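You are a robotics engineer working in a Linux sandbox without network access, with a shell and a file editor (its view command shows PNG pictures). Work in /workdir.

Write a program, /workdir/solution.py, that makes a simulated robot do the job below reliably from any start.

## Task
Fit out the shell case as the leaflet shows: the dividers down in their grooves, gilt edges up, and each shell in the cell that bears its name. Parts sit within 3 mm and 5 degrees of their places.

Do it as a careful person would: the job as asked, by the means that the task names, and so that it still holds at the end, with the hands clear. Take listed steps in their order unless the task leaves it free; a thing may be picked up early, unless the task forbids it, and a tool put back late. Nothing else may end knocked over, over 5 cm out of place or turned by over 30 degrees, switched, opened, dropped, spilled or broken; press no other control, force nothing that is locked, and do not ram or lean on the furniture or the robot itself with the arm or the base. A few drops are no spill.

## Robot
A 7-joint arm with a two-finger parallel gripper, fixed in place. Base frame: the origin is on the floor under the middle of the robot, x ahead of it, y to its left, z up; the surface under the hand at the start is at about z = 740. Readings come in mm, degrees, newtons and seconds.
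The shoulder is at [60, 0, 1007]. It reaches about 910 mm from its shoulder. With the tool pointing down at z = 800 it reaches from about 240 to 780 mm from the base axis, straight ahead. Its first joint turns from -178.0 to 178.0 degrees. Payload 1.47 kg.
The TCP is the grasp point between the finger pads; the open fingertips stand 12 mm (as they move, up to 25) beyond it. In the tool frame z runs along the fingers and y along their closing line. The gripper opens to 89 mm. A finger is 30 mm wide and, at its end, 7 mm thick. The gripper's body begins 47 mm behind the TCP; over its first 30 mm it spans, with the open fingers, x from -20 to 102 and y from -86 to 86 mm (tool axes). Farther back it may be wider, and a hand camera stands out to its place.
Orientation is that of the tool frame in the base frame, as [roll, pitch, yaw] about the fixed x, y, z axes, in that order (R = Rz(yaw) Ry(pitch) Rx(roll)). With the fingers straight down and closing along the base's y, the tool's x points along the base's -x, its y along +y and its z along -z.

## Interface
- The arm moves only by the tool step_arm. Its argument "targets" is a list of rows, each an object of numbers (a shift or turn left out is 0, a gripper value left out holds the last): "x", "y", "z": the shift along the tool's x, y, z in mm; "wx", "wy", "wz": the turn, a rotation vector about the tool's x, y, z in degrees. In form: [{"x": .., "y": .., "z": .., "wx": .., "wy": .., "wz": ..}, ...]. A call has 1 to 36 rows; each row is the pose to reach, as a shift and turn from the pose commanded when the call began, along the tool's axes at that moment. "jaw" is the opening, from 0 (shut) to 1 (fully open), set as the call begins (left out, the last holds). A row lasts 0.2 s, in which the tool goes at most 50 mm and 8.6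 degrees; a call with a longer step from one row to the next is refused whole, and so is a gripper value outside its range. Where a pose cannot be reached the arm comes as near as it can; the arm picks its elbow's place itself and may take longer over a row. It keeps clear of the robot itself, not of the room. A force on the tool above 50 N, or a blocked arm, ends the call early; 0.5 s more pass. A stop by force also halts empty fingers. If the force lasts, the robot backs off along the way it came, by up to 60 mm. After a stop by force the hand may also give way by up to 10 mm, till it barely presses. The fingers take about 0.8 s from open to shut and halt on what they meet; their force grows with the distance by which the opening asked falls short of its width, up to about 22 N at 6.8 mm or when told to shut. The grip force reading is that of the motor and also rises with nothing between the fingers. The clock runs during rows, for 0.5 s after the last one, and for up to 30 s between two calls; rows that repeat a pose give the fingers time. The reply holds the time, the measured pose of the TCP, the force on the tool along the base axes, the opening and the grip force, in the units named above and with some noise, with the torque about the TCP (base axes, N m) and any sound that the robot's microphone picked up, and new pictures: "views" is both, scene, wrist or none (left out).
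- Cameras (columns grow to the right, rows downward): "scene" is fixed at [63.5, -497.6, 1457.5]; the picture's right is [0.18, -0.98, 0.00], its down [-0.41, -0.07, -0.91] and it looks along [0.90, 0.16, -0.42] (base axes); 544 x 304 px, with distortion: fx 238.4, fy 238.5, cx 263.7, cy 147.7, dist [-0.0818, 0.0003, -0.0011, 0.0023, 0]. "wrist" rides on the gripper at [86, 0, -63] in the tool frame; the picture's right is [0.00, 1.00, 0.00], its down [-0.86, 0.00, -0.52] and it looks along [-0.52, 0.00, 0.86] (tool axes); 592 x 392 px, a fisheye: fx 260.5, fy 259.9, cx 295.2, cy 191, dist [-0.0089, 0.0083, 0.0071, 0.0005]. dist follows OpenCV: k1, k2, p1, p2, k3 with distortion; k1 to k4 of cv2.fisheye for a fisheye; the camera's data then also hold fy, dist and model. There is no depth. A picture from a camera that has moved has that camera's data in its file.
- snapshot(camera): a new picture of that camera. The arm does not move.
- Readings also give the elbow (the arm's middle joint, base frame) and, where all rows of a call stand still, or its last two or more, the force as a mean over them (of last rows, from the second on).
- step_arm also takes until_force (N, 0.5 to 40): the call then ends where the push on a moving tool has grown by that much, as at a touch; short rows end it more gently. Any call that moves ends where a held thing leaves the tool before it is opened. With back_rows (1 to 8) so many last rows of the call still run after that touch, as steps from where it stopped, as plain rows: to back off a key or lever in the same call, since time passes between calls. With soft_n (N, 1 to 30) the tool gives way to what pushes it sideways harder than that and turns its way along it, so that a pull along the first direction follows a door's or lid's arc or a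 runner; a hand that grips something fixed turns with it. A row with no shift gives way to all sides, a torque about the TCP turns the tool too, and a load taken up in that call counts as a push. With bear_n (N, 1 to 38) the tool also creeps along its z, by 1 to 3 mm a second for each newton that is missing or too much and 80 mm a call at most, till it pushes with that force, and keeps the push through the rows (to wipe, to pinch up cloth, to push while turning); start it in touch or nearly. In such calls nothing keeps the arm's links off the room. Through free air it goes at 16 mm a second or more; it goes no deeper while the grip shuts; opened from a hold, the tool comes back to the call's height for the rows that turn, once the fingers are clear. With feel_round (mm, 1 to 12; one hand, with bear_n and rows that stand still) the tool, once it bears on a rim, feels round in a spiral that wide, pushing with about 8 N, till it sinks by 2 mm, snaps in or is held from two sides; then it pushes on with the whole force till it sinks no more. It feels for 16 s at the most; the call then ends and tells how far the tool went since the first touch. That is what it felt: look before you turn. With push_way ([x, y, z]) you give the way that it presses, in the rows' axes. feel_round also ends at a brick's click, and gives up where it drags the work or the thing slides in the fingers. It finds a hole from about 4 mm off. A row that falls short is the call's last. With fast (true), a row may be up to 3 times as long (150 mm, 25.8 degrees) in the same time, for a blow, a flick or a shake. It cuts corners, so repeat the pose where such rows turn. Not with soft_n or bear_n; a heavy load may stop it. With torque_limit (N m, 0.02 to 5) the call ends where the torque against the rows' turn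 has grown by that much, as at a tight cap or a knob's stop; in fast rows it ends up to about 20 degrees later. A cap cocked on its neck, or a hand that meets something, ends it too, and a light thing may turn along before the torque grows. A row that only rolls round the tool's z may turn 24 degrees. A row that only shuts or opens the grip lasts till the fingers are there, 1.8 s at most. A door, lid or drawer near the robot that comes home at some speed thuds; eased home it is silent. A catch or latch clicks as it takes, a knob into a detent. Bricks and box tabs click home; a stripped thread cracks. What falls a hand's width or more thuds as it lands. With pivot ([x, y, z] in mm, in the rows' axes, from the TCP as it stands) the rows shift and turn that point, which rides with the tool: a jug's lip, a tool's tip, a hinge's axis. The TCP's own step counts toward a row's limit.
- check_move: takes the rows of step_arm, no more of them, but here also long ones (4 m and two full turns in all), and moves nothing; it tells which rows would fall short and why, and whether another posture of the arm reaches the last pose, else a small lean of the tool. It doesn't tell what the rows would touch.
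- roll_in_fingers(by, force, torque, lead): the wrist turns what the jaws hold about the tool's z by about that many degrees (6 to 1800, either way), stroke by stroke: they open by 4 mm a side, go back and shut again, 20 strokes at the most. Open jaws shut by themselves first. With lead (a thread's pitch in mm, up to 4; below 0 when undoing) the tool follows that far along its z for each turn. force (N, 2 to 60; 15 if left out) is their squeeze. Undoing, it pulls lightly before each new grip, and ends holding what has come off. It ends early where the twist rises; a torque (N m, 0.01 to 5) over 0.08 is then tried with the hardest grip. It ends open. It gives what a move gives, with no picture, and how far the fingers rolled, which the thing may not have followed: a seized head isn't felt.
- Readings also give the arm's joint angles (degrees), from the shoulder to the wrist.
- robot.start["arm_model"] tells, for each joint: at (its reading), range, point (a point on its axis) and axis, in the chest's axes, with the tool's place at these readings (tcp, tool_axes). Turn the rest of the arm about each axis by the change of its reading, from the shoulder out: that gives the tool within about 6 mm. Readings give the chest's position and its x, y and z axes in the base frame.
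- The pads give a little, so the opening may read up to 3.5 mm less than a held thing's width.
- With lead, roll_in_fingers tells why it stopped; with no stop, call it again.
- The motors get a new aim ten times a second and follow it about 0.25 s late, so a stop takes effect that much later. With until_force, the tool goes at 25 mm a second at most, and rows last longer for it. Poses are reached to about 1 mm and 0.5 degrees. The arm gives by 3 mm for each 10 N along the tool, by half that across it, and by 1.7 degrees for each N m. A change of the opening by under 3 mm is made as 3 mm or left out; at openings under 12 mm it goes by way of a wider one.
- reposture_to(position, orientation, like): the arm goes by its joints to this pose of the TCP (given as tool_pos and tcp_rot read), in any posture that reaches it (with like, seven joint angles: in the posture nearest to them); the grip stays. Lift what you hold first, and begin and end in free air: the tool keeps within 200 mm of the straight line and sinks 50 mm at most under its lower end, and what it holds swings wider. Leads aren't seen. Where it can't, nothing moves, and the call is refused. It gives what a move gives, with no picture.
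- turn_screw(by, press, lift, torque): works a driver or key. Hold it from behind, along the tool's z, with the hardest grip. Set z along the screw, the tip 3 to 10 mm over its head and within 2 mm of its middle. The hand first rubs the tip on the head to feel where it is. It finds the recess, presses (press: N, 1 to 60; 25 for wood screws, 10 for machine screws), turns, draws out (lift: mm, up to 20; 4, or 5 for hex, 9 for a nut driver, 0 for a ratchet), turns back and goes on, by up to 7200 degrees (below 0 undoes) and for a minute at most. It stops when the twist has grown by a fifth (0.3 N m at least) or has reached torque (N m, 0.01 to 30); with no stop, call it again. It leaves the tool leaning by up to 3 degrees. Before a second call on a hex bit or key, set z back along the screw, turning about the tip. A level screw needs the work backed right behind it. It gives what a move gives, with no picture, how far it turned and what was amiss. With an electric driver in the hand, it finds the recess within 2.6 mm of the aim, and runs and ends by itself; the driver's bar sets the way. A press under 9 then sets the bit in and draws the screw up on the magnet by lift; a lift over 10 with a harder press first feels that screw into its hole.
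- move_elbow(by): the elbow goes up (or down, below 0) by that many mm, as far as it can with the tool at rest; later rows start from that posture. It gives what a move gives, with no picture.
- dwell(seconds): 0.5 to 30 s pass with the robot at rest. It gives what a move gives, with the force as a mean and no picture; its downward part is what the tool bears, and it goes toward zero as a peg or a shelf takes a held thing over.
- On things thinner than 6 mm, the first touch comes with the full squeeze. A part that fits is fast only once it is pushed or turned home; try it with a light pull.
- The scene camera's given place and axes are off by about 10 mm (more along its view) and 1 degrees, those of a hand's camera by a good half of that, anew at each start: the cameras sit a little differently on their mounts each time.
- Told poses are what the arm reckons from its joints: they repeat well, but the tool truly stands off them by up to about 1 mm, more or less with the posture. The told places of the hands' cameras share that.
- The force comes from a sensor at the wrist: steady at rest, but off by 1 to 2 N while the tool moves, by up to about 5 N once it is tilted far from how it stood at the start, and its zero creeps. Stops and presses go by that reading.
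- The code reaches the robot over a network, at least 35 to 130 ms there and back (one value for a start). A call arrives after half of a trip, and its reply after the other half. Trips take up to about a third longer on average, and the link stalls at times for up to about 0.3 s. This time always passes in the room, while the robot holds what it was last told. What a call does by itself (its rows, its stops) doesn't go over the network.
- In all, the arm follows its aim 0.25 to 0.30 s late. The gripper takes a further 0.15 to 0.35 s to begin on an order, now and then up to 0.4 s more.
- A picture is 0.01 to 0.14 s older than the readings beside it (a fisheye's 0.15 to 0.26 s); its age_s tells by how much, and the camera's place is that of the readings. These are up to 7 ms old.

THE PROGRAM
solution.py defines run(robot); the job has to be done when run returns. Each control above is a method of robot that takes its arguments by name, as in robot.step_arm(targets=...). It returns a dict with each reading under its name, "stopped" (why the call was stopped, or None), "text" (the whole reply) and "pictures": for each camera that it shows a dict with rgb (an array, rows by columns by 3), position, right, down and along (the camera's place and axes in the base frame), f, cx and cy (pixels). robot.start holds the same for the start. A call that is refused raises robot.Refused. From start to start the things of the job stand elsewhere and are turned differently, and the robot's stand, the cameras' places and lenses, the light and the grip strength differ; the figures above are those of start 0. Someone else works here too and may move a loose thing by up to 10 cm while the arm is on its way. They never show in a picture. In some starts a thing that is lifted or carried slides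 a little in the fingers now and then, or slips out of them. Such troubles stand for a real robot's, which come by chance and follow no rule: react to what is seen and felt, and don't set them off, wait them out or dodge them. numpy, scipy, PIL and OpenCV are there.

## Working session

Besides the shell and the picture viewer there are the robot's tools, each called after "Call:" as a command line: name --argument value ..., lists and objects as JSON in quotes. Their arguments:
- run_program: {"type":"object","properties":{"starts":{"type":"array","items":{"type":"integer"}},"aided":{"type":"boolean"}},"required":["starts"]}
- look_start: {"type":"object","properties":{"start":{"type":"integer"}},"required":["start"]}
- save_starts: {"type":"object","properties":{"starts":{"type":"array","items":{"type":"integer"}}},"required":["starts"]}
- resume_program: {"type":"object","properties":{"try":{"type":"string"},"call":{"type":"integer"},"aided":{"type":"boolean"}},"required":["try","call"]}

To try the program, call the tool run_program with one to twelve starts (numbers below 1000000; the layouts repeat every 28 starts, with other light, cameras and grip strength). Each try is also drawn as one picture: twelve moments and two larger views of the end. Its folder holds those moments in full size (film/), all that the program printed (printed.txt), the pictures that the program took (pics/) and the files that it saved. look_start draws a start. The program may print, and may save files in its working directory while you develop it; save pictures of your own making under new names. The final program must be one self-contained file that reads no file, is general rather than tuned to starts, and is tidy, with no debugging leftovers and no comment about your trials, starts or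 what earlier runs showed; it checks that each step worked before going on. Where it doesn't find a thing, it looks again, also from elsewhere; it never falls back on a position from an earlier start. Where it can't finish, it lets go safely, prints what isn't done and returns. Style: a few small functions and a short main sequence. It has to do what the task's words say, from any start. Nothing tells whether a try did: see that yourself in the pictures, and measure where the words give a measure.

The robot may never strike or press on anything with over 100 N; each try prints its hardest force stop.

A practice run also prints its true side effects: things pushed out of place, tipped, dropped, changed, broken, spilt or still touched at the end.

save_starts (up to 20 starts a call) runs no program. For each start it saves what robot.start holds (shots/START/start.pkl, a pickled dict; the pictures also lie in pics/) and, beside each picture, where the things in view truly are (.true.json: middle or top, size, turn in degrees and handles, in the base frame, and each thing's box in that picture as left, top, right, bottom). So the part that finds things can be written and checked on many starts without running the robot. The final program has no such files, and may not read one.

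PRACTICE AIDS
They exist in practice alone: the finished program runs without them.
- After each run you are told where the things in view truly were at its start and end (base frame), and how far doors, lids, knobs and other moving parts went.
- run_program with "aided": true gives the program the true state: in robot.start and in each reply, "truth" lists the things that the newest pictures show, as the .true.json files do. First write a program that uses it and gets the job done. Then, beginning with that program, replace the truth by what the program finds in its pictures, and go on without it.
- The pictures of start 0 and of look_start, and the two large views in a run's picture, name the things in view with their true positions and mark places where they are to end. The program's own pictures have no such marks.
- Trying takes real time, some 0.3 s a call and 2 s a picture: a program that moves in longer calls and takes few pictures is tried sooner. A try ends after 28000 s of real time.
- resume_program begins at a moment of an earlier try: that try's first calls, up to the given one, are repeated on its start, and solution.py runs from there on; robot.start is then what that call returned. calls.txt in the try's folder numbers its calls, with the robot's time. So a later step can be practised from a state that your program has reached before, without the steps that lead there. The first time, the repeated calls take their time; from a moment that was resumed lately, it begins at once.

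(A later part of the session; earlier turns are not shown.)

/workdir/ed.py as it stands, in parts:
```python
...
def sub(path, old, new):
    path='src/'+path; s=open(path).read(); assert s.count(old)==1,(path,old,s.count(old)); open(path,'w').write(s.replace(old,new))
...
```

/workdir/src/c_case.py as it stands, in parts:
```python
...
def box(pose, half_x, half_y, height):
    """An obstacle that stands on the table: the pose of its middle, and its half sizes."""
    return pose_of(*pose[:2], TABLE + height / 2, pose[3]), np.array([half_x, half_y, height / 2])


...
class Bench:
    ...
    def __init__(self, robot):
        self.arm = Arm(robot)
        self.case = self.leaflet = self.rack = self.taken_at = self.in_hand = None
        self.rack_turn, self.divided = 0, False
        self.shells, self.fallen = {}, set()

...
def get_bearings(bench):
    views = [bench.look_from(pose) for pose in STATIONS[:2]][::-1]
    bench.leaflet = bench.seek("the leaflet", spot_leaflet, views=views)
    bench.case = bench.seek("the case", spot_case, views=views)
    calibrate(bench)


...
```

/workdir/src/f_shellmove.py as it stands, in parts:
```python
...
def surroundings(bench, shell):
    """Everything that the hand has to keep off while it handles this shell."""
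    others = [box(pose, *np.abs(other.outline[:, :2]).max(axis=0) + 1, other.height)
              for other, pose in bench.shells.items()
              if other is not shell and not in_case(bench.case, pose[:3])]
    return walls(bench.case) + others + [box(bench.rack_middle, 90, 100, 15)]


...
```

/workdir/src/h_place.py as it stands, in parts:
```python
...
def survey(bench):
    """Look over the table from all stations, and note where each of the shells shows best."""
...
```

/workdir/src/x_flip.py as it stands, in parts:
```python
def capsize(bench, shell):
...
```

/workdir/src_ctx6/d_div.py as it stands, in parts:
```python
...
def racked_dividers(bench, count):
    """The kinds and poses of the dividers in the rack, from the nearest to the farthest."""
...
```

```bash
cd /workdir && cat src/e_shellsee.py src/f_shellmove.py
```

```text
# ---------------------------------------------------------------- the shells

def arc(half_x, half_y, angles, x=0.0, y=0.0):
    return heading(np.array(angles)).T * [half_x, half_y] + [x, y]


def mirrored(*half):
    return np.r_[half, np.array(half[::-1]) * [1, -1]]


def fivefold(*points):
    return np.concatenate([np.array(points) @ [heading(a), heading(a + 90)] for a in range(0, 360, 72)])


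class Shell:
    """A kind of shell, in the frame in which the leaflet shows it.

    Level is the height of its outline. Where the outline fits in several turns, the light marks
    (or dark ones, with a contrast of -1) tell them apart.
    """

    def __init__(self, name, cell, colour, height, level, outline, turns=1, marks=(), contrast=1):
        self.name, self.cell, self.height, self.level = name, CELL * cell, height, level
        self.turns, self.marks, self.contrast = turns, np.array(marks), contrast
        self.colour = np.float32(colour)
        ring = np.r_[outline, outline[:1]]
        along = np.r_[0, np.cumsum(np.linalg.norm(np.diff(ring, axis=0), axis=1))]
        steps = np.linspace(0, along[-1], 80, endpoint=False)
        self.outline = np.c_[tuple(np.interp(steps, along, ring[:, i]) for i in (0, 1)) + (0 * steps,)]
        self.inward = unit(np.cross(UP[:3], np.gradient(self.outline, axis=0)))
        self.inward *= -np.sign(np.sum(self.inward * self.outline))
        length, width = np.ptp(self.outline[:, :2], axis=0)
        self.slender, self.wide = length > 1.3 * width, width > 48
        self.holds = (0, 180) if self.slender else (90, 270)
        self.waist = -13 if name == "turret" else -99
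        self.rolls = name in ("whelk", "turret", "olive")
        self.paint = paint(tint(self.colour), (0.12 + 0.2 * (name == "starfish"), 0.13, 0.6))

    def on_its_back(self):
        back = copy.copy(self)
        back.level, back.turns = self.height, 1
        return back

    def pattern(self, like):
        body = np.concatenate([self.outline * size for size in (0.3, 0.55, 0.7, 0.85)])
        return [(like, 1, body), (like, -0.7, self.outline - 4 * self.inward)]

    def against(self, ground):
        """A function that tells the shell (1) from this ground (0), in light or shadow."""
        way = unit(self.colour - (self.colour @ unit(ground)) * unit(ground))
        full = min(0.7 * unit(self.colour) @ way, 0.28)
        return lambda rgb: np.clip(rgb @ way / (np.linalg.norm(rgb, axis=-1) + 20) / full, 0, 1)


Sighting = collections.namedtuple("Sighting", "score share size pose")
ROUND = range(0, 360, 10)
SHELLS = [
    Shell("scallop", (-1, 1), (220, 148, 160), 15, 2, mirrored(
        (24.3, 14.7), (18, 15), (15.3, 13), (2, 27.3), (-6, 26.8), (-13.7, 23.3), (-20.2, 16.3),
        (-23.7, 8), (-24.5, 1))[:, ::-1]),
    Shell("whelk", (0, 1), (205, 142, 80), 27, 13, mirrored(
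        (-29.3, 0.7), (-12, 6.7), (3.5, 14), (12.5, 15), (16, 11), (20, 10), (29.3, 0.5))),
    Shell("cockle", (1, 1), (165, 149, 111), 19, 3, arc(21.9, 23.9, ROUND), 360, np.concatenate(
        [arc(21.8 * f, 23.9 * f, np.arange(2.2, 360, 12), y=10.7 * (1 - f))
         for f in np.arange(0.35, 0.83, 0.05)])),
    Shell("cowrie", (-1, 0), (88, 58, 44), 20, 8, mirrored(
        (-23.7, 3), (-21, 8.5), (-15.3, 12.7), (-7, 15.3), (2, 15), (13.3, 12), (19.3, 8), (23.8, 2)),
        2, [(-19.3, 5.3), (8.5, 9), (8.4, 0), (-15.2, 6.7), (13.8, 7.1), (-1.9, 6.5), (-7.9, -1.9)]),
    Shell("starfish", (0, 0), (155, 42, 32), 14, 3, fivefold((27.5, 0), (21.3, 4), (10.2, 7.4), (10.4, 19)),
          5, [(-13.9, 11.6), (14.1, 0.4), (4.5, -8.1), (-12.4, 5.8), (8.2, -1.9), (-0.7, 8.1), (8.8, -16.4)]),
    Shell("moon snail", (1, 0), (160, 176, 190), 21, 6, arc(19.9, 19.9, ROUND), 360, np.r_[
        arc(15.2, 15.2, range(85, 167, 4)), arc(10.1, 10.1, range(230, 358, 8), x=1.9)], -1),
    Shell("turret", (-1, -1), (210, 203, 128), 18, 9, mirrored(
        (-31.5, 1), (-30.3, 3.3), (-26.5, 5.3), (-23.5, 9.3), (-20.5, 10.3), (18, 3.5), (31.5, 0.7))),
    Shell("urchin", (0, -1), (135, 172, 128), 22, 8, arc(20.9, 20.9, ROUND), 360, np.r_[
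        fivefold(*np.concatenate([arc(r, r, (3, 21)) for r in (11, 15)])),
        [(14.9, 11.1), (-0.7, -18.9), (18.4, -3.7), (1.6, 7.7), (-5.1, -17.2), (11.7, -6.9),
         (-14.4, -7.2), (7, 11.6)]]),
    Shell("olive", (1, -1), (122, 100, 165), 20, 10, mirrored(
        (-25.8, 1), (-24.3, 3.7), (-16.7, 8), (-3.5, 10.5), (8, 11), (15.7, 9), (18.5, 5), (25.8, 0.5))),
]


def settle(view, shell, solid, pose, telling):
    """Lay the outline on the edge of the solid patch; gives the share that fits, size and pose."""
    soft = cv2.GaussianBlur(solid(view.colours(grid(pose, 44, 44, 0.5))), (0, 0), 2.6)
    outline = shell.outline[telling(to_world(pose, shell.outline - 2 * shell.inward))]

    def misses(change):
        places = to_world(pose_of(*change[:2], 0, change[2]), outline * (1 + change[3] / 25))
        return np.r_[ndimage.map_coordinates(soft, (places[:, 1::-1].T + 44) * 2, order=1) - 0.6,
                     change / 50]

    best = optimize.least_squares(misses, np.zeros(4), loss="cauchy", f_scale=0.12)
    share = np.sum(np.abs(best.fun[:-4]) < 0.17) / max(len(outline), 50)
    return share, 1 + best.x[3] / 25, moved(pose, *best.x[:2], turn=best.x[2])


def turn_by_marks(view, shell, pose):
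    """Of the turns that the outline allows, the one in which the shell's marks show best."""
    dome = grid(np.zeros(6), 32, 32, 0.25)
    bulge = 1 - np.sum((dome[..., :2] / shell.outline[:, :2].max(axis=0)) ** 2, axis=-1)
    dome[..., 2] = (shell.height - shell.level) * np.sqrt(np.maximum(bulge, 0))
    shade = np.log(view.colours(to_world(pose, dome))[..., 1] + 12)
    detail = cv2.GaussianBlur(shade, (0, 0), 1.5) - cv2.GaussianBlur(shade, (0, 0), 8)
    turns = np.arange(0, 360, 360 / shell.turns)
    marks = np.stack([shell.marks @ [heading(turn), heading(turn + 90)] for turn in turns])
    scores = [shell.contrast * sample(detail, (marks + shift[:2] + 32) * 4).mean(axis=1)
              for shift in patch(0.3, 0.3, step=0.3)]
    return moved(pose, turn=turns[np.max(scores, axis=0).argmax()])


def measure_shell(view, shell, near, case):
    """How well the shell's colour and outline show near there, its apparent size and its pose.

    Both near and the pose are at the height of what the shell lies on.
    """
    def telling(points):
        return against_ground(view, case, points)

    score, pose = search(view, shell.pattern(shell.paint), near + shell.level * UP, (16, 16), 2,
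                         range(0, 360, 15), telling=telling)
    around = view.colours(grid(pose, 36, 36, 3)).reshape(-1, 3)
    solid = shell.against(np.average(around, axis=0, weights=CLOTH(around) + FELT(around) + 1e-9))
    rims = [(solid, side, shell.outline + 1.5 * side * shell.inward) for side in (1, -1)]
    pose = search(view, shell.pattern(solid) + rims, pose, (10, 10), 0.5, range(0, 360, 4),
                  telling=telling)[1]
    share, size, pose = settle(view, shell, solid, pose, telling)
    if shell.turns > 1:
        pose = turn_by_marks(view, shell, pose)
    return Sighting(score, share, size, pose - shell.level * UP)


def spot_shell(view, shell, case, shunned):
    """Where the shell's colour shows best, on the cloth or in the case, away from shunned places."""
    def best_in(area, half, inside, extra):
        def allowed(points):
            apart = [np.hypot(*np.moveaxis(points - pose[:3], -1, 0)[:2]) > 18 for pose in shunned]
            return np.all([in_case(case, points) == inside, *apart], axis=0)

        return search(view, shell.pattern(shell.paint) + extra, area - 20 * UP, half, 3,
                      range(0, 360 // shell.turns, 20), allowed,
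                      lambda points: against_ground(view, case, points))

    outside, spot = best_in(*WHOLE_TABLE, False, [(CLOTH, 0.5, border(38, 38))])
    return best_of([(outside - 0.45, spot), best_in(case, INSIDE, True, [])])


# ---------------------------------------------------------------- moving the shells

LAY = -4.0
PLAY = 1.6


def shell_place(case, shell, lay=LAY):
    """Where the leaflet shows the shell: in the middle of its cell, a little below the name."""
    middle = (shell.outline.min(axis=0) + shell.outline.max(axis=0)) / 2
    return compose(case, pose_of(shell.cell[0] - middle[0], shell.cell[1] + lay, FLOOR - RIM))


class Grip:
    """A hold on a shell: the tool's pose in the shell's frame, with the tips on the ground.

    A slender shell that is taken askew turns square to the fingers as they close.
    """

    def __init__(self, shell, turn, pitch):
        square = pose_of(0, 0, 0, 180 * round(turn / 180) if shell.slender else turn)
        spots = to_local(square, shell.outline[shell.outline[:, 0] > shell.waist])
        touches = [spots[side > side.max() - 0.2] for side in (-spots[:, 1], spots[:, 1])]
        forked = any(np.diff(np.sort(touch[:, 0])).max(initial=0) > 10 for touch in touches)
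        right, left = (touch.mean(axis=0) for touch in touches)
        spread, (ahead, aside, _) = abs(left[0] - right[0]), (left + right) / 2
        behind = min(shell.level / np.tan(np.radians(2 * pitch + 0.01)), 15)
        slack = max(min(behind - 8 - spread / 2, abs(ahead)), 0)
        if shell.waist > -30:
            ahead, slack = (shell.waist + 15) * heading(square[3])[0], 0
        middle = moved(square, ahead - slack * np.sign(ahead), aside, turn=turn - square[3])
        spots = to_local(middle, shell.outline)
        self.middle, self.skew, self.width = middle, abs(turn - square[3]), left[1] - right[1]
        self.span = 2 * np.abs(spots[np.abs(spots[:, 0]) < 22, 1]).max()
        self.square = spread < 1.5 and not forked
        self.sound = self.skew <= 54 and spread <= 2 * behind + 3 and not (forked and pitch)
        self.pose = compose(moved(middle, -behind) + pose_of(0, 0, 0, 0, pitch),
                            pose_of(15, 0, tip_length(self.width)))

    def on(self, pose):
        return unwound(compose(pose, self.pose))


def first_clear(start, end, gap, obstacles, margin=0.5):
    """The first pose on the way from start to end at which the hand is clear; or None."""
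    poses = np.linspace(start, end, int(2 * np.linalg.norm((end - start)[:3])) + 2)
    return next((pose for pose in poses if clearance(pose, gap, obstacles) > margin), None)


def surroundings(bench, shell):
    """Everything that the hand has to keep off while it handles this shell."""
    others = [box(pose, *np.abs(other.outline[:, :2]).max(axis=0) + 1, other.height)
              for other, pose in bench.shells.items()
              if other is not shell and not in_case(bench.case, pose[:3])]
    return walls(bench.case) + others + [box(bench.rack_middle, 90, 100, 15)]


def opening(bench, shell, pose, grip):
    """How wide the fingers can be as they come down for this grip; None if they cannot come."""
    tool, obstacles = grip.on(pose), surroundings(bench, shell)
    if all(bench.allows(tool + up * UP, grip.span + 10) for up in (0, 50)):
        for room in (10, 7, 4):
            if all(clearance(tool + up * UP, grip.span + room, obstacles) > room / 5 - 0.7
                   for up in (0, 15, 30)):
                return grip.span + room
    return None


def entry(bench, shell, grip):
    """The lowest tool pose in the shell's cell at which the fingers can let go; or None."""
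    tool = grip.on(shell_place(bench.case, shell, -1 if shell.slender else -2.5))
    tool = first_clear(tool, tool + (30 if shell.wide else 0) * UP, grip.width + PLAY,
                       walls(bench.case), 0.3)
    if tool is not None and all(bench.allows(tool + up * UP, grip.width) for up in (0, 40)):
        return tool
    return None


def direct_grip(bench, shell, pose):
    """A grip that takes the shell from this pose straight to its place; or None."""
    for pitch in (0, 10, 20):
        grips = [Grip(shell, turn, pitch) for turn in shell.holds]
        grips = [grip for grip in grips if grip.sound and opening(bench, shell, pose, grip)
                 and entry(bench, shell, grip) is not None]
        if grips:
            return min(grips, key=lambda grip: abs(wrap(grip.on(pose)[3] - azimuth(pose))))
    return None


def spare_grips(bench, shell, pose):
    """All grips that can take the shell from this pose, the surest first."""
    grips = [(pitch, Grip(shell, turn, pitch))
             for turn in range(0, 360, 18) for pitch in range(0, 51, 10)]
    grips.sort(key=lambda item: item[0] + 1.5 * item[1].skew)
    return (grip for _, grip in grips if grip.sound and opening(bench, shell, pose, grip))


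def take_shell(bench, shell, pose, grip):
    """Feel for the ground on both sides of the shell, grip it and lift it over the case's rim."""
    arm, tool, gap = bench.arm, grip.on(pose), opening(bench, shell, pose, grip)
    shorter = (tip_length(grip.width) - tip_length(gap)) * np.cos(np.radians(tool[4]))
    arm.open_to(gap)
    bench.travel(tool + 35 * UP, RIM + 40)
    ground = arm.feel_down(tool - shorter * UP, 3)
    if ground > 2:
        raise Trouble(f"the fingers came down on something by the {shell.name}")
    arm.go(tool + (ground - 0.3) * UP)
    close_on(bench, grip.width - 9, f"the {shell.name}")
    bench.in_hand = shell
    dbg('  took', shell.name, 'turn', grip.pose[3], 'pitch', round(grip.pose[4]), 'w', round(grip.width, 1), 'open', round(gap, 1), 'gap', arm.gap, 'ground', round(ground, 1), arm.reply['force'])
    arm.go(tool + 48 * UP, 10)
    if not arm.holding:
        raise Trouble(f"the {shell.name} slipped out")


def come_free(arm, rest, gap):
    """Open and withdraw from a cell, but not while a finger leans on a divider and would lift it."""
    arm.open_to(gap)
    for _ in range(3):
        push = (arm.force - rest) @ axes(arm.aim)[:, 1]
        if abs(push) < 0.8:
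            break
        dbg('  unload', round(push, 1), arm.reply['grip_force'])
        arm.slide(moved(arm.aim, left=0.5 * np.sign(push)))
    withdraw(arm)


def lay_in_cell(bench, shell, grip):
    """Lay the held shell in its place, or let it go as low over it as the fingers fit."""
    arm = bench.arm
    for _ in range(2):
        bench.travel(grip.on(shell_place(bench.case, shell)) + 42 * UP, 0)
        if sees_case(bench, arm.look()):
            break
        find_case(bench)
    tool, place = entry(bench, shell, grip), grip.on(shell_place(bench.case, shell))
    if tool is None:
        raise Trouble(f"the cell of the {shell.name} is out of reach")
    arm.go(np.r_[tool[:2], place[2] + 36, tool[3:]])
    rest, height = arm.force, arm.feel_down(tool, 0 if shell.wide else 3)
    dbg('  laid', 'drop', round(tool[2] - place[2], 1), 'met', round(height, 1), arm.reply['force'], arm.gap)
    if height > 5 or not arm.holding:
        raise Trouble(f"the {shell.name} does not go into its cell")
    tool[2] = place[2] = arm.pose[2]
    nearest = first_clear(place, tool, arm.gap + PLAY, walls(bench.case), 0.1)
    if nearest is not None and not shell.wide:
        arm.go(nearest)
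    bench.leave(shell_place(bench.case, shell))
    come_free(arm, rest, arm.gap + PLAY + shell.wide)


def free_spots(bench, shell, near):
    """A few bare places on the table, well within reach, the nearest first."""
    view = bench.look_down(pose_of(*(SHOULDER[:2] + 480 * heading(azimuth(near))), 0), 280)
    spots = [pose_of(*(SHOULDER[:2] + out * heading(way)), TABLE)
             for out in range(360, 601, 40) for way in range(-50, 61, 5)]
    taken = [pose for other, pose in bench.shells.items() if other is not shell]
    found = []
    for spot in sorted(spots, key=lambda spot: distance(spot, near)):
        around = grid(spot, 45, 45, 5)
        if (all(distance(spot, pose) > 80 for pose in taken) and not in_case(bench.case, spot[:3], 70)
                and np.mean(CLOTH(view.colours(around)) * view.sees(around) > 0.3) > 0.97):
            found.append(spot)
    return found[:8]


def restage(bench, shell, pose, suits):
    """Lay the shell on a bare place, turned to suit the next step. False if there is no way."""
    grips = spare_grips(bench, shell, pose)
    first = next(grips, None)
    spots = free_spots(bench, shell, pose) if first else []
    for grip in itertools.chain([first], grips):
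        for spot, turn in itertools.product(spots, sorted(range(-180, 180, 30), key=abs)):
            goal = moved(spot, turn=pose[3] + turn)
            square = moved(goal, turn=wrap(grip.pose[3], 180) * shell.slender)
            if opening(bench, shell, goal, grip) and all(
                    suits(bench, shell, moved(square, turn=t)) for t in (-25, 0, 25)):
                take_shell(bench, shell, pose, grip)
                bench.travel(grip.on(goal) + 48 * UP, 0)
                set_down(bench, grip.on(goal), goal)
                return True
    return False


def set_down(bench, tool, place):
    """Lower the held shell till it touches the table, and let it go."""
    arm = bench.arm
    arm.feel_down(tool, 3)
    bench.leave(place)
    arm.open_to(arm.gap + 8)
    withdraw(arm)


def pinches(bench, shell, pose, goal):
    """Ways to draw the shell to the goal by its flanks: worth, gap, width, first and last pose."""
    off, obstacles = relative(pose, goal), walls(bench.case)
    twist, shift = np.clip(wrap(off[3]), -30, 30), np.hypot(*off[:2])
    if shell.wide:
        goal, twist = moved(pose, *off[:2] * (1 + 1.2 / max(shift, 2))), twist + np.clip(twist / 2, -2, 2)
    for turn in range(0, 360, 180 if shell.slender else 18):
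        grip = Grip(shell, turn, 0)
        ends = [grip.on(pose), grip.on(np.r_[goal[:3], pose[3] + twist, 0, 0])]
        ends[1][3] = ends[0][3] + twist
        gap = next((gap for gap in np.arange(grip.width + 8, 5, -1)
                    if all(clearance(end, gap, obstacles) > 1.3 for end in ends)), 0)
        if gap and all(bench.allows(end + up * UP, gap) for end in ends for up in (0, 40)):
            along = abs(heading(turn + 90) @ off[:2]) / max(shift, abs(twist), 1)
            yield min(gap / grip.width, 1.1) + 0.4 * along, gap, grip.width, *ends


def draw_shell(bench, shell, pose, goal, choice):
    """Draw the shell to the goal in its cell: pinched, nudged, or pressed on where it is flat."""
    arm = bench.arm
    ways = sorted(pinches(bench, shell, pose, goal), key=lambda way: -way[0])[:4]
    if not ways:
        raise Trouble(f"the {shell.name} cannot be reached in its cell")
    _, gap, width, start, end = ways[choice % len(ways)]
    arm.open_to(gap)
    bench.travel(start + 32 * UP, RIM + 40)
    rest = arm.force
    arm.slide(start - 2 * UP, 1.5, until_force=2.5)
    height = arm.pose[2] - start[2]
    dbg('  draw', 'turn', round(wrap(start[3] - pose[3])), 'gap', round(gap, 1), round(width, 1), 'h', round(height, 1), arm.force - rest, arm.gap, 0 + (height < 8 and not shell.wide))
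    if shell.wide or height > 0.75 * shell.height:
        arm.follow(np.linspace(start, end, 7)[[0, 0, 0, 1, 2, 3, 4, 5, 6]] + height * UP, bear_n=3)
    elif height < 8 or shell.rolls:
        down = (height - 0.5 if height > 2 else 0.5) * UP
        arm.open_to(min(gap, width - 2) - 4, start + down)
        arm.follow(np.linspace(start, end, 9)[1:] + down)
        gap = min(arm.gap + PLAY, gap)
    else:
        end = np.r_[end[:3] + 0.4 * unit(end[:3] - start[:3] + 1e-6), start[3:]]
        arm.follow(np.linspace(start, end, 6)[[0, 1, 2, 3, 4, 5, 5]] + (height + 1) * UP)
    come_free(arm, rest, gap)
```

```bash
cd /workdir && cat src/g_fallen.py src/h_place.py src/x_main.py src/x_flip.py src/dev.py resume.sh
```

```text
# ---------------------------------------------------------------- shells that have slipped out

def drag_shell(bench, shell, pose, goal):
    """Feel for the shell's top with shut fingers and, unless it sticks out, drag it to the goal.

    Gives how much higher the top is than that of a shell that lies on the ground.
    """
    arm, twist = bench.arm, wrap(goal[3] - pose[3])
    for turn in sorted(range(-180, 180, 15), key=abs):
        yaw = azimuth(pose) + wrap(bench.case[3] - azimuth(pose), 90) - twist / 2 + turn
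        start, end = (pose_of(*place[:2], goal[2] + shell.height + tip_length(0), yaw + angle)
                      for place, angle in ((pose, 0), (goal, twist)))
        if all(bench.allows(tool) and bench.allows(tool + 40 * UP)
               and clearance(tool, 0, walls(bench.case)) > 0 for tool in (start, end)):
            break
    else:
        start, end = (np.r_[tool[:3], yaw + 180 - turn, 0, 0] for tool in (start, end))
    arm.open_to(0)
    bench.travel(start + 40 * UP, CRUISE)
    arm.slide(start - 4 * UP, 1.5, until_force=2.5)
    raised = arm.pose[2] - start[2]
    dbg('  drag', shell.name, 'raised', round(raised, 1), 'twist', round(twist), 'shift', round(distance(pose, goal), 1))
    if raised < 6:
        arm.follow(np.linspace(start, end, 13)[[0, 0, *range(13)]] + raised * UP, bear_n=3)
        bench.shells[shell] = goal
    withdraw(arm)
    return raised


def roomy_pose(bench, shell, pose):
    """The pose in the middle of the shell's cell that leaves most room for the fingers."""
    middle = compose(bench.case, pose_of(*cell_middle(bench.case, pose[:3]), FLOOR - RIM))
    grips = [grip for grip in (Grip(shell, turn, 0) for turn in range(0, 180, 18))
             if grip.sound and not grip.skew]
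    goals = [np.r_[middle[:3], pose[3] + twist, 0, 0] for twist in range(-90, 91, 6)]
    return max(goals, key=lambda goal: -abs(goal[3] - pose[3]) / 90 + min(4, max(
        clearance(grip.on(goal), grip.span, walls(bench.case)) for grip in grips)))


def fish_out(bench, shell, pose, suits):
    """Get the shell out of the case, or at least to where the fingers can get round it."""
    if not restage(bench, shell, pose, suits):
        raised = drag_shell(bench, shell, pose, roomy_pose(bench, shell, pose))
        if raised >= 6:
            levels = np.arange(raised, raised + shell.height - 3, 3)
            if not any(restage(bench, shell, pose + level * UP, suits) for level in levels):
                raise Trouble(f"there is no way to take hold of the {shell.name}")


def hinged(axis, pitch, gap, back=0.0):
    """The tool pose that leans by the pitch and has its pads, near their tips, on the axis."""
    return compose(axis + pose_of(0, 0, 0, 0, pitch), pose_of(-back, 0, tip_length(gap) - 7))


def fits(bench, shell, tools, gap):
    """Whether the hand can take these poses on the table, and rise from them."""
    obstacles = surroundings(bench, shell)
    return all(bench.allows(tool, gap) and bench.allows(tool + 60 * UP, gap)
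               and clearance(tool, gap, obstacles) > 0.5 for tool in tools)


def rim_grip(bench, shell, pose):
    """For a shell on its back: the grip by its rim that leans back, and the tool pose; or None.

    The shell is to stand on the edge behind the fingers, which had best be a broad one.
    """
    def broad(grip):
        spots = to_local(grip.middle, shell.outline)
        return np.ptp(spots[spots[:, 0] < spots[:, 0].min() + 1, 1])

    grips = [Grip(shell, turn, 0) for turn in range(0, 360, 18)]
    grips = [grip for grip in grips if not grip.skew and grip.square]
    for grip in grips:
        axis = unwound(compose(pose + (shell.height - 2) * UP, grip.middle))
        tool = hinged(axis, -33, grip.width)
        if broad(grip) > 0.7 * max(map(broad, grips)) and fits(bench, shell, [tool], grip.span + 14):
            return grip, tool
    return None


def wall_stand(bench, shell, grip):
    """Where the held shell can stand on edge, its back to the case's wall: the axis of the grip."""
    height = TABLE - to_local(grip.middle, shell.outline)[:, 0].min()
    stands = []
    for turn, along in itertools.product(range(0, 360, 90), (0, 35, -35, 65, -65)):
        facing = np.r_[bench.case[:2], height, bench.case[3] + turn, 0, 0]
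        stands.append(unwound(moved(facing, -OUTSIDE[turn % 180 // 90] - shell.height + 2, along)))
    for axis in sorted(stands, key=lambda axis: distance(axis, bench.shells[shell])):
        tools = [hinged(axis, pitch, grip.width, 8) for pitch in (-10, 20, 55)]
        tools += [hinged(moved(axis, -50), pitch, grip.width) for pitch in (-10, 55)]
        if fits(bench, shell, tools, grip.width + 8) and all(
                distance(moved(axis, -back), pose) > 55 for back in (0, 50)
                for other, pose in bench.shells.items()
                if other is not shell and not in_case(bench.case, pose[:3])):
            return axis
    raise Trouble(f"there is no room to turn the {shell.name} over")


def turn_over(bench, shell, grip, tool):
    """Turn the shell over in two quarter turns; between them it stands on edge against the case."""
    arm = bench.arm
    find_case(bench)
    axis, back = wall_stand(bench, shell, grip), max(20 - shell.height, 0)
    arm.open_to(grip.span + 14)
    bench.travel(tool + 40 * UP, CRUISE)
    if arm.feel_down(tool, 0) > 2:
        raise Trouble(f"the fingers came down on something by the {shell.name}")
    close_on(bench, grip.width - 9, f"the {shell.name}")
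    bench.in_hand, width = shell, arm.gap
    stand = hinged(axis, 55, width)
    bench.travel(moved(stand, -8, up=15), CRUISE)
    arm.feel_down(moved(stand, -8), 4, 2.5)
    dbg('  stand', arm.pose - moved(stand, -8), arm.gap)
    stand[2] = arm.pose[2] + 1
    arm.go(moved(stand, -8))
    arm.slide(moved(stand, 2), 1, until_force=2)
    dbg('  wall', relative(stand * [1, 1, 1, 1, 0, 0], arm.pose)[:3], arm.force)
    axis = axis + np.r_[(arm.pose - hinged(axis, 55, width))[:3], 0, 0, 0] - 0.7 * UP
    bench.leave(np.r_[axis[:2], TABLE, axis[3:]])
    arm.open_to(width + 3, hinged(axis, 55, width))
    PEEK(arm, shell, 'opened')
    arm.follow([hinged(axis, pitch, width, back * (55 - pitch) / 65) for pitch in np.linspace(55, -10, 11)[1:]])
    PEEK(arm, shell, 'swung')
    close_on(bench, grip.width - 9, f"the {shell.name}")
    bench.in_hand = shell
    axis = moved(axis, -50)
    arm.go(moved(arm.aim, -8, up=8))
    arm.go(hinged(axis + 15 * UP, 50, width, back))
    PEEK(arm, shell, 'turned')
    set_down(bench, hinged(axis - 8 * UP, 50, width, back), np.r_[moved(axis, -8)[:2], TABLE, axis[3:]])


def right_shell(bench, shell, seen):
    """Take one step toward having a fallen shell lie on the table, the right way up."""
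    pose = seen.pose
    if in_case(bench.case, pose[:3]):
        fish_out(bench, shell, pose, lambda *_: True)
    elif seen.share > 0.6 and seen.size > 0.93 and rim_grip(bench, shell, pose):
        turn_over(bench, shell, *rim_grip(bench, shell, pose))
    elif not restage(bench, shell, pose, rim_grip):
        raise Trouble(f"there is no way to take hold of the {shell.name}")


# ---------------------------------------------------------------- each shell to its place

def survey(bench):
    """Look over the table from all stations, and note where each of the shells shows best."""
    views = [bench.look_from(pose) for pose in STATIONS]

    def spot(shell):
        return best_of(spot_shell(view, shell, bench.case, list(bench.shells.values())) for view in views)

    for shell in sorted(SHELLS, key=lambda shell: -spot(shell)[0]):
        bench.shells[shell] = spot(shell)[1]


def hiding_places(bench, shell):
    """Where to look for the shell: its last place, then the likeliest nearby, then all over."""
    tried = [pose for other, pose in bench.shells.items() if other is not shell]
    yield bench.shells[shell]
    views = [bench.look_down(bench.shells[shell], 260), find_case(bench)]
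    for count in range(5):
        if count == 2:
            views += [bench.look_from(pose) for pose in STATIONS]
        score, spot = best_of(spot_shell(view, shell, bench.case, tried) for view in views)
        dbg('  spot', shell.name, round(score, 2), spot[:2])
        if score > 0.25 or count >= 2:
            tried.append(spot)
            yield spot
        if count == 3:
            tried = []


def view_shell(bench, shell):
    """Look straight down on the shell's place; gives how it shows, and whether it lies upright."""
    view = bench.look_down(bench.shells[shell], 170)
    if in_case(bench.case, bench.shells[shell][:3]) and not sees_case(bench, view):
        find_case(bench)
        view = bench.look_down(bench.shells[shell], 170)
    near = bench.shells[shell]
    near = pose_of(*near[:2], FLOOR if in_case(bench.case, near[:3]) else TABLE)
    seen = measure_shell(view, shell, near, bench.case)
    dbg(' see', shell.name, np.round(seen[:3], 2).tolist(), seen.pose[:4])
    least = 0.6 if shell not in bench.fallen else 0.85 if shell.rolls else 0.72
    upright = seen.share > least and 0.92 < seen.size < 1.055
    if not upright and not shell.rolls:
        seen = measure_shell(view, shell.on_its_back(), near, bench.case)
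        dbg(' back', shell.name, np.round(seen[:3], 2).tolist(), seen.pose[:4])
    return seen, upright


def locate_shell(bench, shell):
    """Find and measure the shell; gives how it shows, and whether it lies upright."""
    bench.arm.open_to(FULL_GAP)
    last = bench.shells[shell]
    for place in hiding_places(bench, shell):
        for _ in range(2):
            bench.shells[shell] = place
            seen, upright = view_shell(bench, shell)
            centred, place = distance(seen.pose, bench.shells[shell]) < 10, seen.pose
            if centred or seen.score < 0.08:
                break
        if seen.score > 0.15 if upright else seen.score > 0.1 and shell in bench.fallen:
            bench.shells[shell] = seen.pose
            return seen, upright
        bench.shells[shell] = last
    bench.fallen.add(shell)
    raise Trouble(f"the {shell.name} is not to be seen")


def place_shell(bench, shell):
    """Move the shell until it is seen in its place. True if it was there already."""
    draws = 0
    for moves in range(12):
        seen, upright = locate_shell(bench, shell)
        pose, place = seen.pose, shell_place(bench.case, shell)
        shift, twist = distance(pose, place), abs(wrap(pose[3] - place[3]))
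        if in_case(bench.case, pose[:3]): dbg('OFF', shell.name, relative(place, pose)[:2], round(wrap(pose[3] - place[3]), 1))
        if not upright:
            right_shell(bench, shell, seen)
        elif shift < 2.1 + 0.08 * draws and twist < 3 + 0.2 * draws:
            return moves == 0
        elif shift < 25:
            if twist > 3.5 and shell.name == "cowrie":
                place = shell_place(bench.case, shell, 0)
            draw_shell(bench, shell, pose, place, draws // 3)
            draws = min(draws + 1, 6)
        elif grip := direct_grip(bench, shell, pose):
            take_shell(bench, shell, pose, grip)
            lay_in_cell(bench, shell, grip)
        elif in_case(bench.case, pose[:3]):
            fish_out(bench, shell, pose, direct_grip)
        elif not restage(bench, shell, pose, direct_grip):
            raise Trouble(f"there is no way to take hold of the {shell.name}")
    raise Trouble(f"the {shell.name} does not stay in its place")


# ---------------------------------------------------------------- the job

def attempt(bench, step, *arguments, tries=3):
    """Run a step, anew after any trouble. Gives its result; raises the last trouble."""
    for left in reversed(range(tries)):
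        try:
            return step(bench, *arguments)
        except Trouble as trouble:
            dbg('TROUBLE', trouble)
            let_go(bench)
            if not left:
                raise


def lay_out_shells(bench, order):
    """Go through all shells once. Gives how many had to be moved, and what is amiss."""
    moved_ones, amiss = 0, []
    for shell in order:
        try:
            moved_ones += not attempt(bench, place_shell, shell, tries=2)
        except Trouble as trouble:
            amiss.append(str(trouble))
    return moved_ones, amiss


def run(robot):
    bench = Bench(robot)
    try:
        attempt(bench, get_bearings)
        for index in range(len(GROOVES)):
            attempt(bench, fit_divider, index)
        bench.divided = True
        survey(bench)
        source = np.mean(list(bench.shells.values()), axis=0)
        order = sorted(SHELLS, key=lambda shell: -distance(shell_place(bench.case, shell), source))
        for _ in range(3):
            dbg('ROUND')
            changes, amiss = lay_out_shells(bench, order)
            if not changes:
                break
            for kind, groove in GROOVES[2:]:
                pressed_home(bench, kind, groove)
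        print("Not done:", amiss) if amiss else print("Done.")
    except Trouble as trouble:
        print("Not done:", trouble)
    bench.arm.open_to(FULL_GAP)
    find_case(bench)

def capsize(bench, shell):
    arm = bench.arm
    seen, up = locate_shell(bench, shell); pose = seen.pose
    for again in range(2):
        for turn in range(0, 360, 18):
            grip = Grip(shell, turn, 0)
            if grip.skew or not grip.square: continue
            axis = unwound(compose(pose + 11 * UP, grip.middle))
            a = compose(axis + pose_of(0, 0, 0, 0, -28), pose_of(-7, 0, tip_length(grip.width) - 7))
            a = a + (TABLE - to_world(a, hand_points(grip.width))[:, 2].min()) * UP
            b = hinged(axis + 25 * UP, 58, grip.width)
            if fits(bench, shell, [a + UP, b], grip.span + 10):
                arm.open_to(grip.span + 10); bench.travel(a + 40 * UP, CRUISE); arm.feel_down(a, 2)
                arm.open_to(grip.width - 9); arm.go(a + 40 * UP, 10); arm.go(b + 10 * UP); arm.feel_down(b, 25)
                arm.open_to(arm.gap + 14); withdraw(arm); bench.fallen.add(shell); bench.shells[shell] = moved(axis, 15)
                return
        restage(bench, shell, pose, rim_grip); pose = locate_shell(bench, shell)[0].pose

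def run(robot):
    global PEEKING
    bench = Bench(robot); arm = bench.arm
    if bench.case is None:
        get_bearings(bench); survey(bench)
    PEEKING = True
    for shell in SHELLS:
        if shell.rolls: continue
        try:
            capsize(bench, shell)
            for step in range(4):
                seen, up = locate_shell(bench, shell)
                t = truth(arm, shell.name); dbg('NOTE', shell.name, step, 'upright', up, 'tilt', t and t['tilt'])
                if up: break
                right_shell(bench, shell, seen)
        except Trouble as e:
            dbg('TROUBLE', e); let_go(bench)

# ---- development hooks
import pickle, traceback
LOG = []
np.set_printoptions(precision=1, suppress=True, linewidth=200)
DBG = open('dbg.txt', 'w')
SPY = []
def dbg(*a): print(SPY[0].n, *a, file=DBG, flush=True)
def truth(arm, name):
    return next((q for q in arm.reply.get('truth') or [] if name in q['name']), None)
PEEKING = False
def PEEK(arm, shell, what):
    if PEEKING:
        arm.follow([arm.aim] * 2, views='wrist'); t = truth(arm, shell.name); dbg('  peek', what, t and (t['centre'], t['tilt']), arm.gap)
KNOWN={'stopped','text','t','tool_pos','tcp_rot','force','ft_torque','finger_gap','grip_force','joint angles','elbow','chest position','chest axes','pictures','truth','mean force',"joints allow a turn about the tool's z of",'arm_model'}
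class Spy:
    def __init__(s, robot):
        s._r = robot; s.start = robot.start; s.Refused = robot.Refused; s.n = 0; s.out = open('calls_log.txt', 'w')
        LOG.append(('start', robot.start)); SPY[:] = [s]
    def __getattr__(s, name):
        f = getattr(s._r, name)
        def g(**kw):
            import sys
            fr = sys._getframe(1).f_locals
            r = f(**kw); s.n += 1
            st = [x.name for x in traceback.extract_stack()[:-1] if x.name not in ('follow', 'g', 'go', 'slide', '<genexpr>')]
            st = st[len(st) - st[::-1].index('run'):] if 'run' in st else st
            if 'tool_pos' in r:
                print(s.n, r['t'], '>'.join(st[-3:]), np.round(measured_pose(r), 1).tolist(), 'e', (np.round(measured_pose(r) - fr['poses'][-1], 1)[:4].tolist() if 'poses' in fr else ''), 'F', r['force'], r['ft_torque'], 'g', r['finger_gap'], r['grip_force'], 'j', [round(j) for j in r['joint angles']], {k: v for k, v in kw.items() if k not in ('targets', 'views')}, (r['stopped'] or '')[:60], [(k[:40], str(v)[:90]) for k, v in r.items() if k not in KNOWN and not k.startswith('stopped')] or '', file=s.out, flush=True)
            if 'held thing left' in (r.get('stopped') or ''): dbg('LOST', r['t'], '>'.join(st[-3:]), measured_pose(r), 'gap', r['finger_gap'])
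            for q in r.get('truth') or []:
                key = (q['name'], q['tilt'] // 6)
                if q['tilt'] > 5 and ('shell' in q['name'] or 'divider' in q['name'] or 'star' in q['name']) and 'leaflet' not in q['name'] and key not in TILTS: TILTS.add(key); dbg('TILT', q['name'], q['centre'], q['yaw'], q['tilt'])
            if BENCH: STATES[s.n] = state_of(BENCH[0])
            if r.get('pictures'): LOG.append(((s.n, st), dict(r, mount=fr['self'].mount.copy())))
            return r
        return g
BENCH, STATES, TILTS = [], {}, set()
_told = told_mount
def told_mount(reply): return np.zeros(6) if 'STATE' in globals() else _told(reply)
_init = Bench.__init__
def _bench_init(self, robot):
    _init(self, robot); BENCH[:] = [self]
    if 'STATE' in globals():
        for k, v in STATE.items():
            if k == 'shells': self.shells = {q: np.array(v[q.name]) for q in SHELLS if q.name in v}
            elif k == 'fallen': self.fallen = {q for q in SHELLS if q.name in v}
            elif k == 'in_hand': self.in_hand = next((q for q in SHELLS if q.name == v), None)
            elif k == 'mount': setattr(self.arm, k, np.array(v))
            else: setattr(self, k, np.array(v) if isinstance(v, list) else v)
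        self.arm.aim = self.arm.pose
Bench.__init__ = _bench_init
def state_of(b):
    L = lambda v: np.round(v, 3).tolist() if isinstance(v, (np.ndarray, np.floating)) else v
    d = {k: L(v) for k, v in vars(b).items() if k not in ('arm', 'shells', 'fallen', 'in_hand')}
    return dict(d, fallen=[q.name for q in b.fallen], in_hand=b.in_hand and b.in_hand.name, mount=L(b.arm.mount), shells={q.name: L(v) for q, v in b.shells.items()})
_run = run
def run(robot):
    try:
        _run(Spy(robot))
    finally:
        pickle.dump(LOG, open('log.pkl', 'wb')); pickle.dump(STATES, open('states.pkl', 'wb'))
#!/bin/bash
# resume.sh main run_dir call : builds solution.py with the bench state of that moment
./build.sh $1
python - <<P >> solution.py
import pickle
print('STATE =', pickle.load(open('runs/$2/states.pkl','rb'))[$3])
P
```

```bash
cd /workdir && python - <<'P'
from ed import *
sub('c_case.py',"self.case = self.leaflet = self.rack = self.taken_at = self.in_hand = None","self.case = self.leaflet = self.rack = self.rack_middle = None\n        self.taken_at = self.in_hand = None")
sub('x_flip.py',"        get_bearings(bench); survey(bench)\n","        get_bearings(bench); racked_dividers(bench, 4); bench.rack_middle = bench.rack; survey(bench)\n")
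sub('x_flip.py',"def capsize(bench, shell):","_sur = surroundings\ndef surroundings(b, s): return _sur(b, s) + [box(b.rack_middle, 128, 80, 36)]\ndef capsize(bench, shell):")
P
./build.sh src/x_flip.py
```

```text
(no output)
```

Call:
run_program --starts '[7]' --aided true

```text
start 7: the program ran to its end; ended at 555 s after 329 calls; force stops 0; side effects: none; picture: runs/030_start7/film.png
truly, at the start (base frame, mm): shell case middle [605.0, 0.0, 757.0], turned -90.0 degrees; long divider middle [553.0, 331.0, 760.0], turned 8.0 degrees; long divider middle [560.0, 283.0, 760.0], turned 8.0 degrees; short divider middle [567.0, 236.0, 760.0], turned 8.0 degrees; short divider middle [574.0, 188.0, 760.0], turned 8.0 degrees; small scallop shell middle [830.0, -319.0, 747.0], turned -6.0 degrees; small whelk shell middle [630.0, -299.0, 753.0], turned 5.0 degrees; small cockle shell middle [795.0, -186.0, 750.0], turned 119.0 degrees; small cowrie shell middle [399.0, -282.0, 750.0], turned -137.0 degrees; small red starfish middle [679.0, -204.0, 747.0], turned 78.0 degrees; small moon snail shell middle [759.0, -388.0, 750.0], turned -11.0 degrees; small turret shell middle [425.0, -83.0, 749.0], turned -41.0 degrees; small urchin shell middle [562.0, -360.0, 751.0], turned -156.0 degrees; small olive shell middle [772.0, -87.0, 750.0], turned -34.0 degrees
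truly, at the end (base frame, mm): shell case middle [605.0, 0.0, 757.0], turned -90.0 degrees; long divider middle [553.0, 331.0, 760.0], turned 8.0 degrees; long divider middle [560.0, 283.0, 760.0], turned 8.0 degrees; short divider middle [567.0, 236.0, 760.0], turned 8.0 degrees; short divider middle [574.0, 188.0, 760.0], turned 8.0 degrees; small scallop shell middle [830.0, -319.0, 747.0], turned -6.0 degrees; small whelk shell middle [630.0, -299.0, 753.0], turned 5.0 degrees; small cockle shell middle [637.0, -236.0, 749.0], turned 3.0 degrees; small cowrie shell middle [422.0, -262.0, 750.0], turned 46.0 degrees; small red starfish middle [499.0, -204.0, 747.0], turned 78.0 degrees; small moon snail shell middle [398.0, -392.0, 756.0], turned -153.0 degrees; small turret shell middle [425.0, -83.0, 749.0], turned -41.0 degrees; small urchin shell middle [575.0, -346.0, 751.0], turned 69.0 degrees; small olive shell middle [772.0, -87.0, 750.0], turned -34.0 degrees; divider block middle [563.0, 259.0, 747.0], turned 8.0 degrees; shell case leaflet middle [955.0, -54.0, 873.0], turned -91.0 degrees
```

```bash
cd /workdir && cat runs/030_start7/dbg.txt
```

```text
66  see scallop [0.41, 0.98, 1.01] [ 829.5 -318.8  740.   353.3]
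71  see scallop [0.39, 0.99, 1.02] [ 829.8 -318.5  740.   353.7]
76  see scallop [0.36, 0.98, 1.01] [ 829.  -318.4  740.   353.5]
81  see scallop [0.39, 0.99, 1.02] [ 829.5 -319.2  740.   353.5]
81 NOTE scallop 0 upright True tilt 0
86  see cockle [0.62, 1.0, 1.0] [ 794.4 -186.7  740.   480.9]
100   took cockle turn 180.0 pitch 20 w 47.6 open 57.8 gap 46.7 ground -0.0 [0.0, 0.0, 2.3]
111  see cockle [0.81, 1.0, 1.0] [ 568.3 -236.3  740.   480.7]
120 LOST 203.4 capsize [ 561.  -224.1  794.4  -59.3   57.9    0.3] gap 37.6
120 TILT small cockle shell [635.0, -235.0, 751.0] 55.0 155
120 TROUBLE the arm stopped on its way: stopped in row 11: the held thing left the tool; the commanded pose is now the measured one
121 TILT small cockle shell [637.0, -237.0, 749.0] 1.0 163
128  see cowrie [0.43, 1.0, 0.98] [ 399.2 -281.4  740.   223.5]
137 TILT small cowrie shell [397.0, -283.0, 792.0] -147.0 86
140 TILT small cowrie shell [422.0, -262.0, 750.0] 46.0 178
141 TILT small cowrie shell [422.0, -262.0, 750.0] 46.0 180
148  see cowrie [0.11, 0.52, 0.53] [ 411.2 -273.   740.   320.6]
148  back cowrie [0.16, 0.45, 0.54] [ 416.2 -275.2  740.   196.9]
154  see cowrie [0.2, 0.81, 0.7] [ 431.6 -255.8  740.   439.2]
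154  back cowrie [0.2, 0.96, 1.03] [ 421.5 -262.2  740.   406.4]
154 NOTE cowrie 0 upright False tilt 180
159 TROUBLE there is no room to turn the cowrie over
164  see starfish [0.46, 0.95, 1.03] [ 677.4 -207.7  740.   798.4]
173 TILT small cockle shell [636.0, -236.0, 751.0] -1.0 140
174 TILT small cockle shell [628.0, -265.0, 759.0] -13.0 113
176   took starfish turn 0.0 pitch 0 w 52.3 open 62.3 gap 54.0 ground -0.1 [-0.1, -0.1, 2.1]
187  see starfish [0.61, 0.94, 1.02] [ 495.3 -202.8  740.   438.4]
195 LOST 331.6 capsize>open_to [ 497.  -203.2  768.7  114.5  -28.2    0. ] gap 39.9
196 LOST 332.7 capsize [ 496.  -203.9  787.9  114.5  -28.1    0. ] gap 44.1
196 TROUBLE the arm stopped on its way: stopped in row 3: the held thing left the tool; the commanded pose is now the measured one
203  see moon snail [0.63, 0.96, 0.98] [ 756.8 -388.4  740.   348. ]
217   took moon snail turn 342.0 pitch 20 w 39.6 open 49.7 gap 39.1 ground 0.1 [0.0, 0.3, 2.0]
228  see moon snail [0.71, 0.96, 0.97] [ 484.5 -424.3  740.   377. ]
237 TILT small moon snail shell [488.0, -423.0, 793.0] 42.0 86
240 TILT small moon snail shell [451.0, -430.0, 756.0] -145.0 112
248  see moon snail [0.05, 0.0, 0.0] [ 478.7 -442.3  740.   326. ]
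248  back moon snail [0.05, 0.0, 0.7] [ 482.  -459.2  740.   617. ]
257   spot moon snail 0.51 [ 445. -430.]
260  see moon snail [0.71, 0.4, 0.97] [ 442.8 -434.3  740.   269.8]
260  back moon snail [0.66, 0.42, 1.02] [ 440.5 -431.8  740.   227.9]
260 NOTE moon snail 0 upright False tilt 112
272   took moon snail turn 0.0 pitch 0 w 39.6 open 49.8 gap 35.7 ground -0.3 [-0.4, 0.6, 2.3]
283  see moon snail [0.71, 0.39, 0.97] [ 395.6 -397.9  740.   628.6]
283  back moon snail [0.65, 0.48, 1.02] [ 393.2 -395.7  740.   253. ]
283 NOTE moon snail 1 upright False tilt 112
295 TROUBLE the fingers did not get the moon snail
301  see urchin [0.61, 1.0, 0.99] [ 561.6 -360.   740.   204.2]
310 TILT small urchin shell [560.0, -363.0, 793.0] 143.0 86
313 TILT small urchin shell [575.0, -345.0, 751.0] 69.0 179
314 TILT small urchin shell [575.0, -346.0, 751.0] 69.0 180
321  see urchin [0.36, 1.0, 1.12] [ 576.2 -344.3  740.   433.1]
321  back urchin [0.4, 1.0, 1.02] [ 574.2 -346.4  740.    56.4]
325  see urchin [0.81, 1.0, 1.12] [ 574.1 -346.6  740.   710.8]
325  back urchin [0.83, 1.0, 1.02] [ 574.3 -346.4  740.   184. ]
325 NOTE urchin 0 upright False tilt 180
328 TROUBLE there is no room to turn the urchin over
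```

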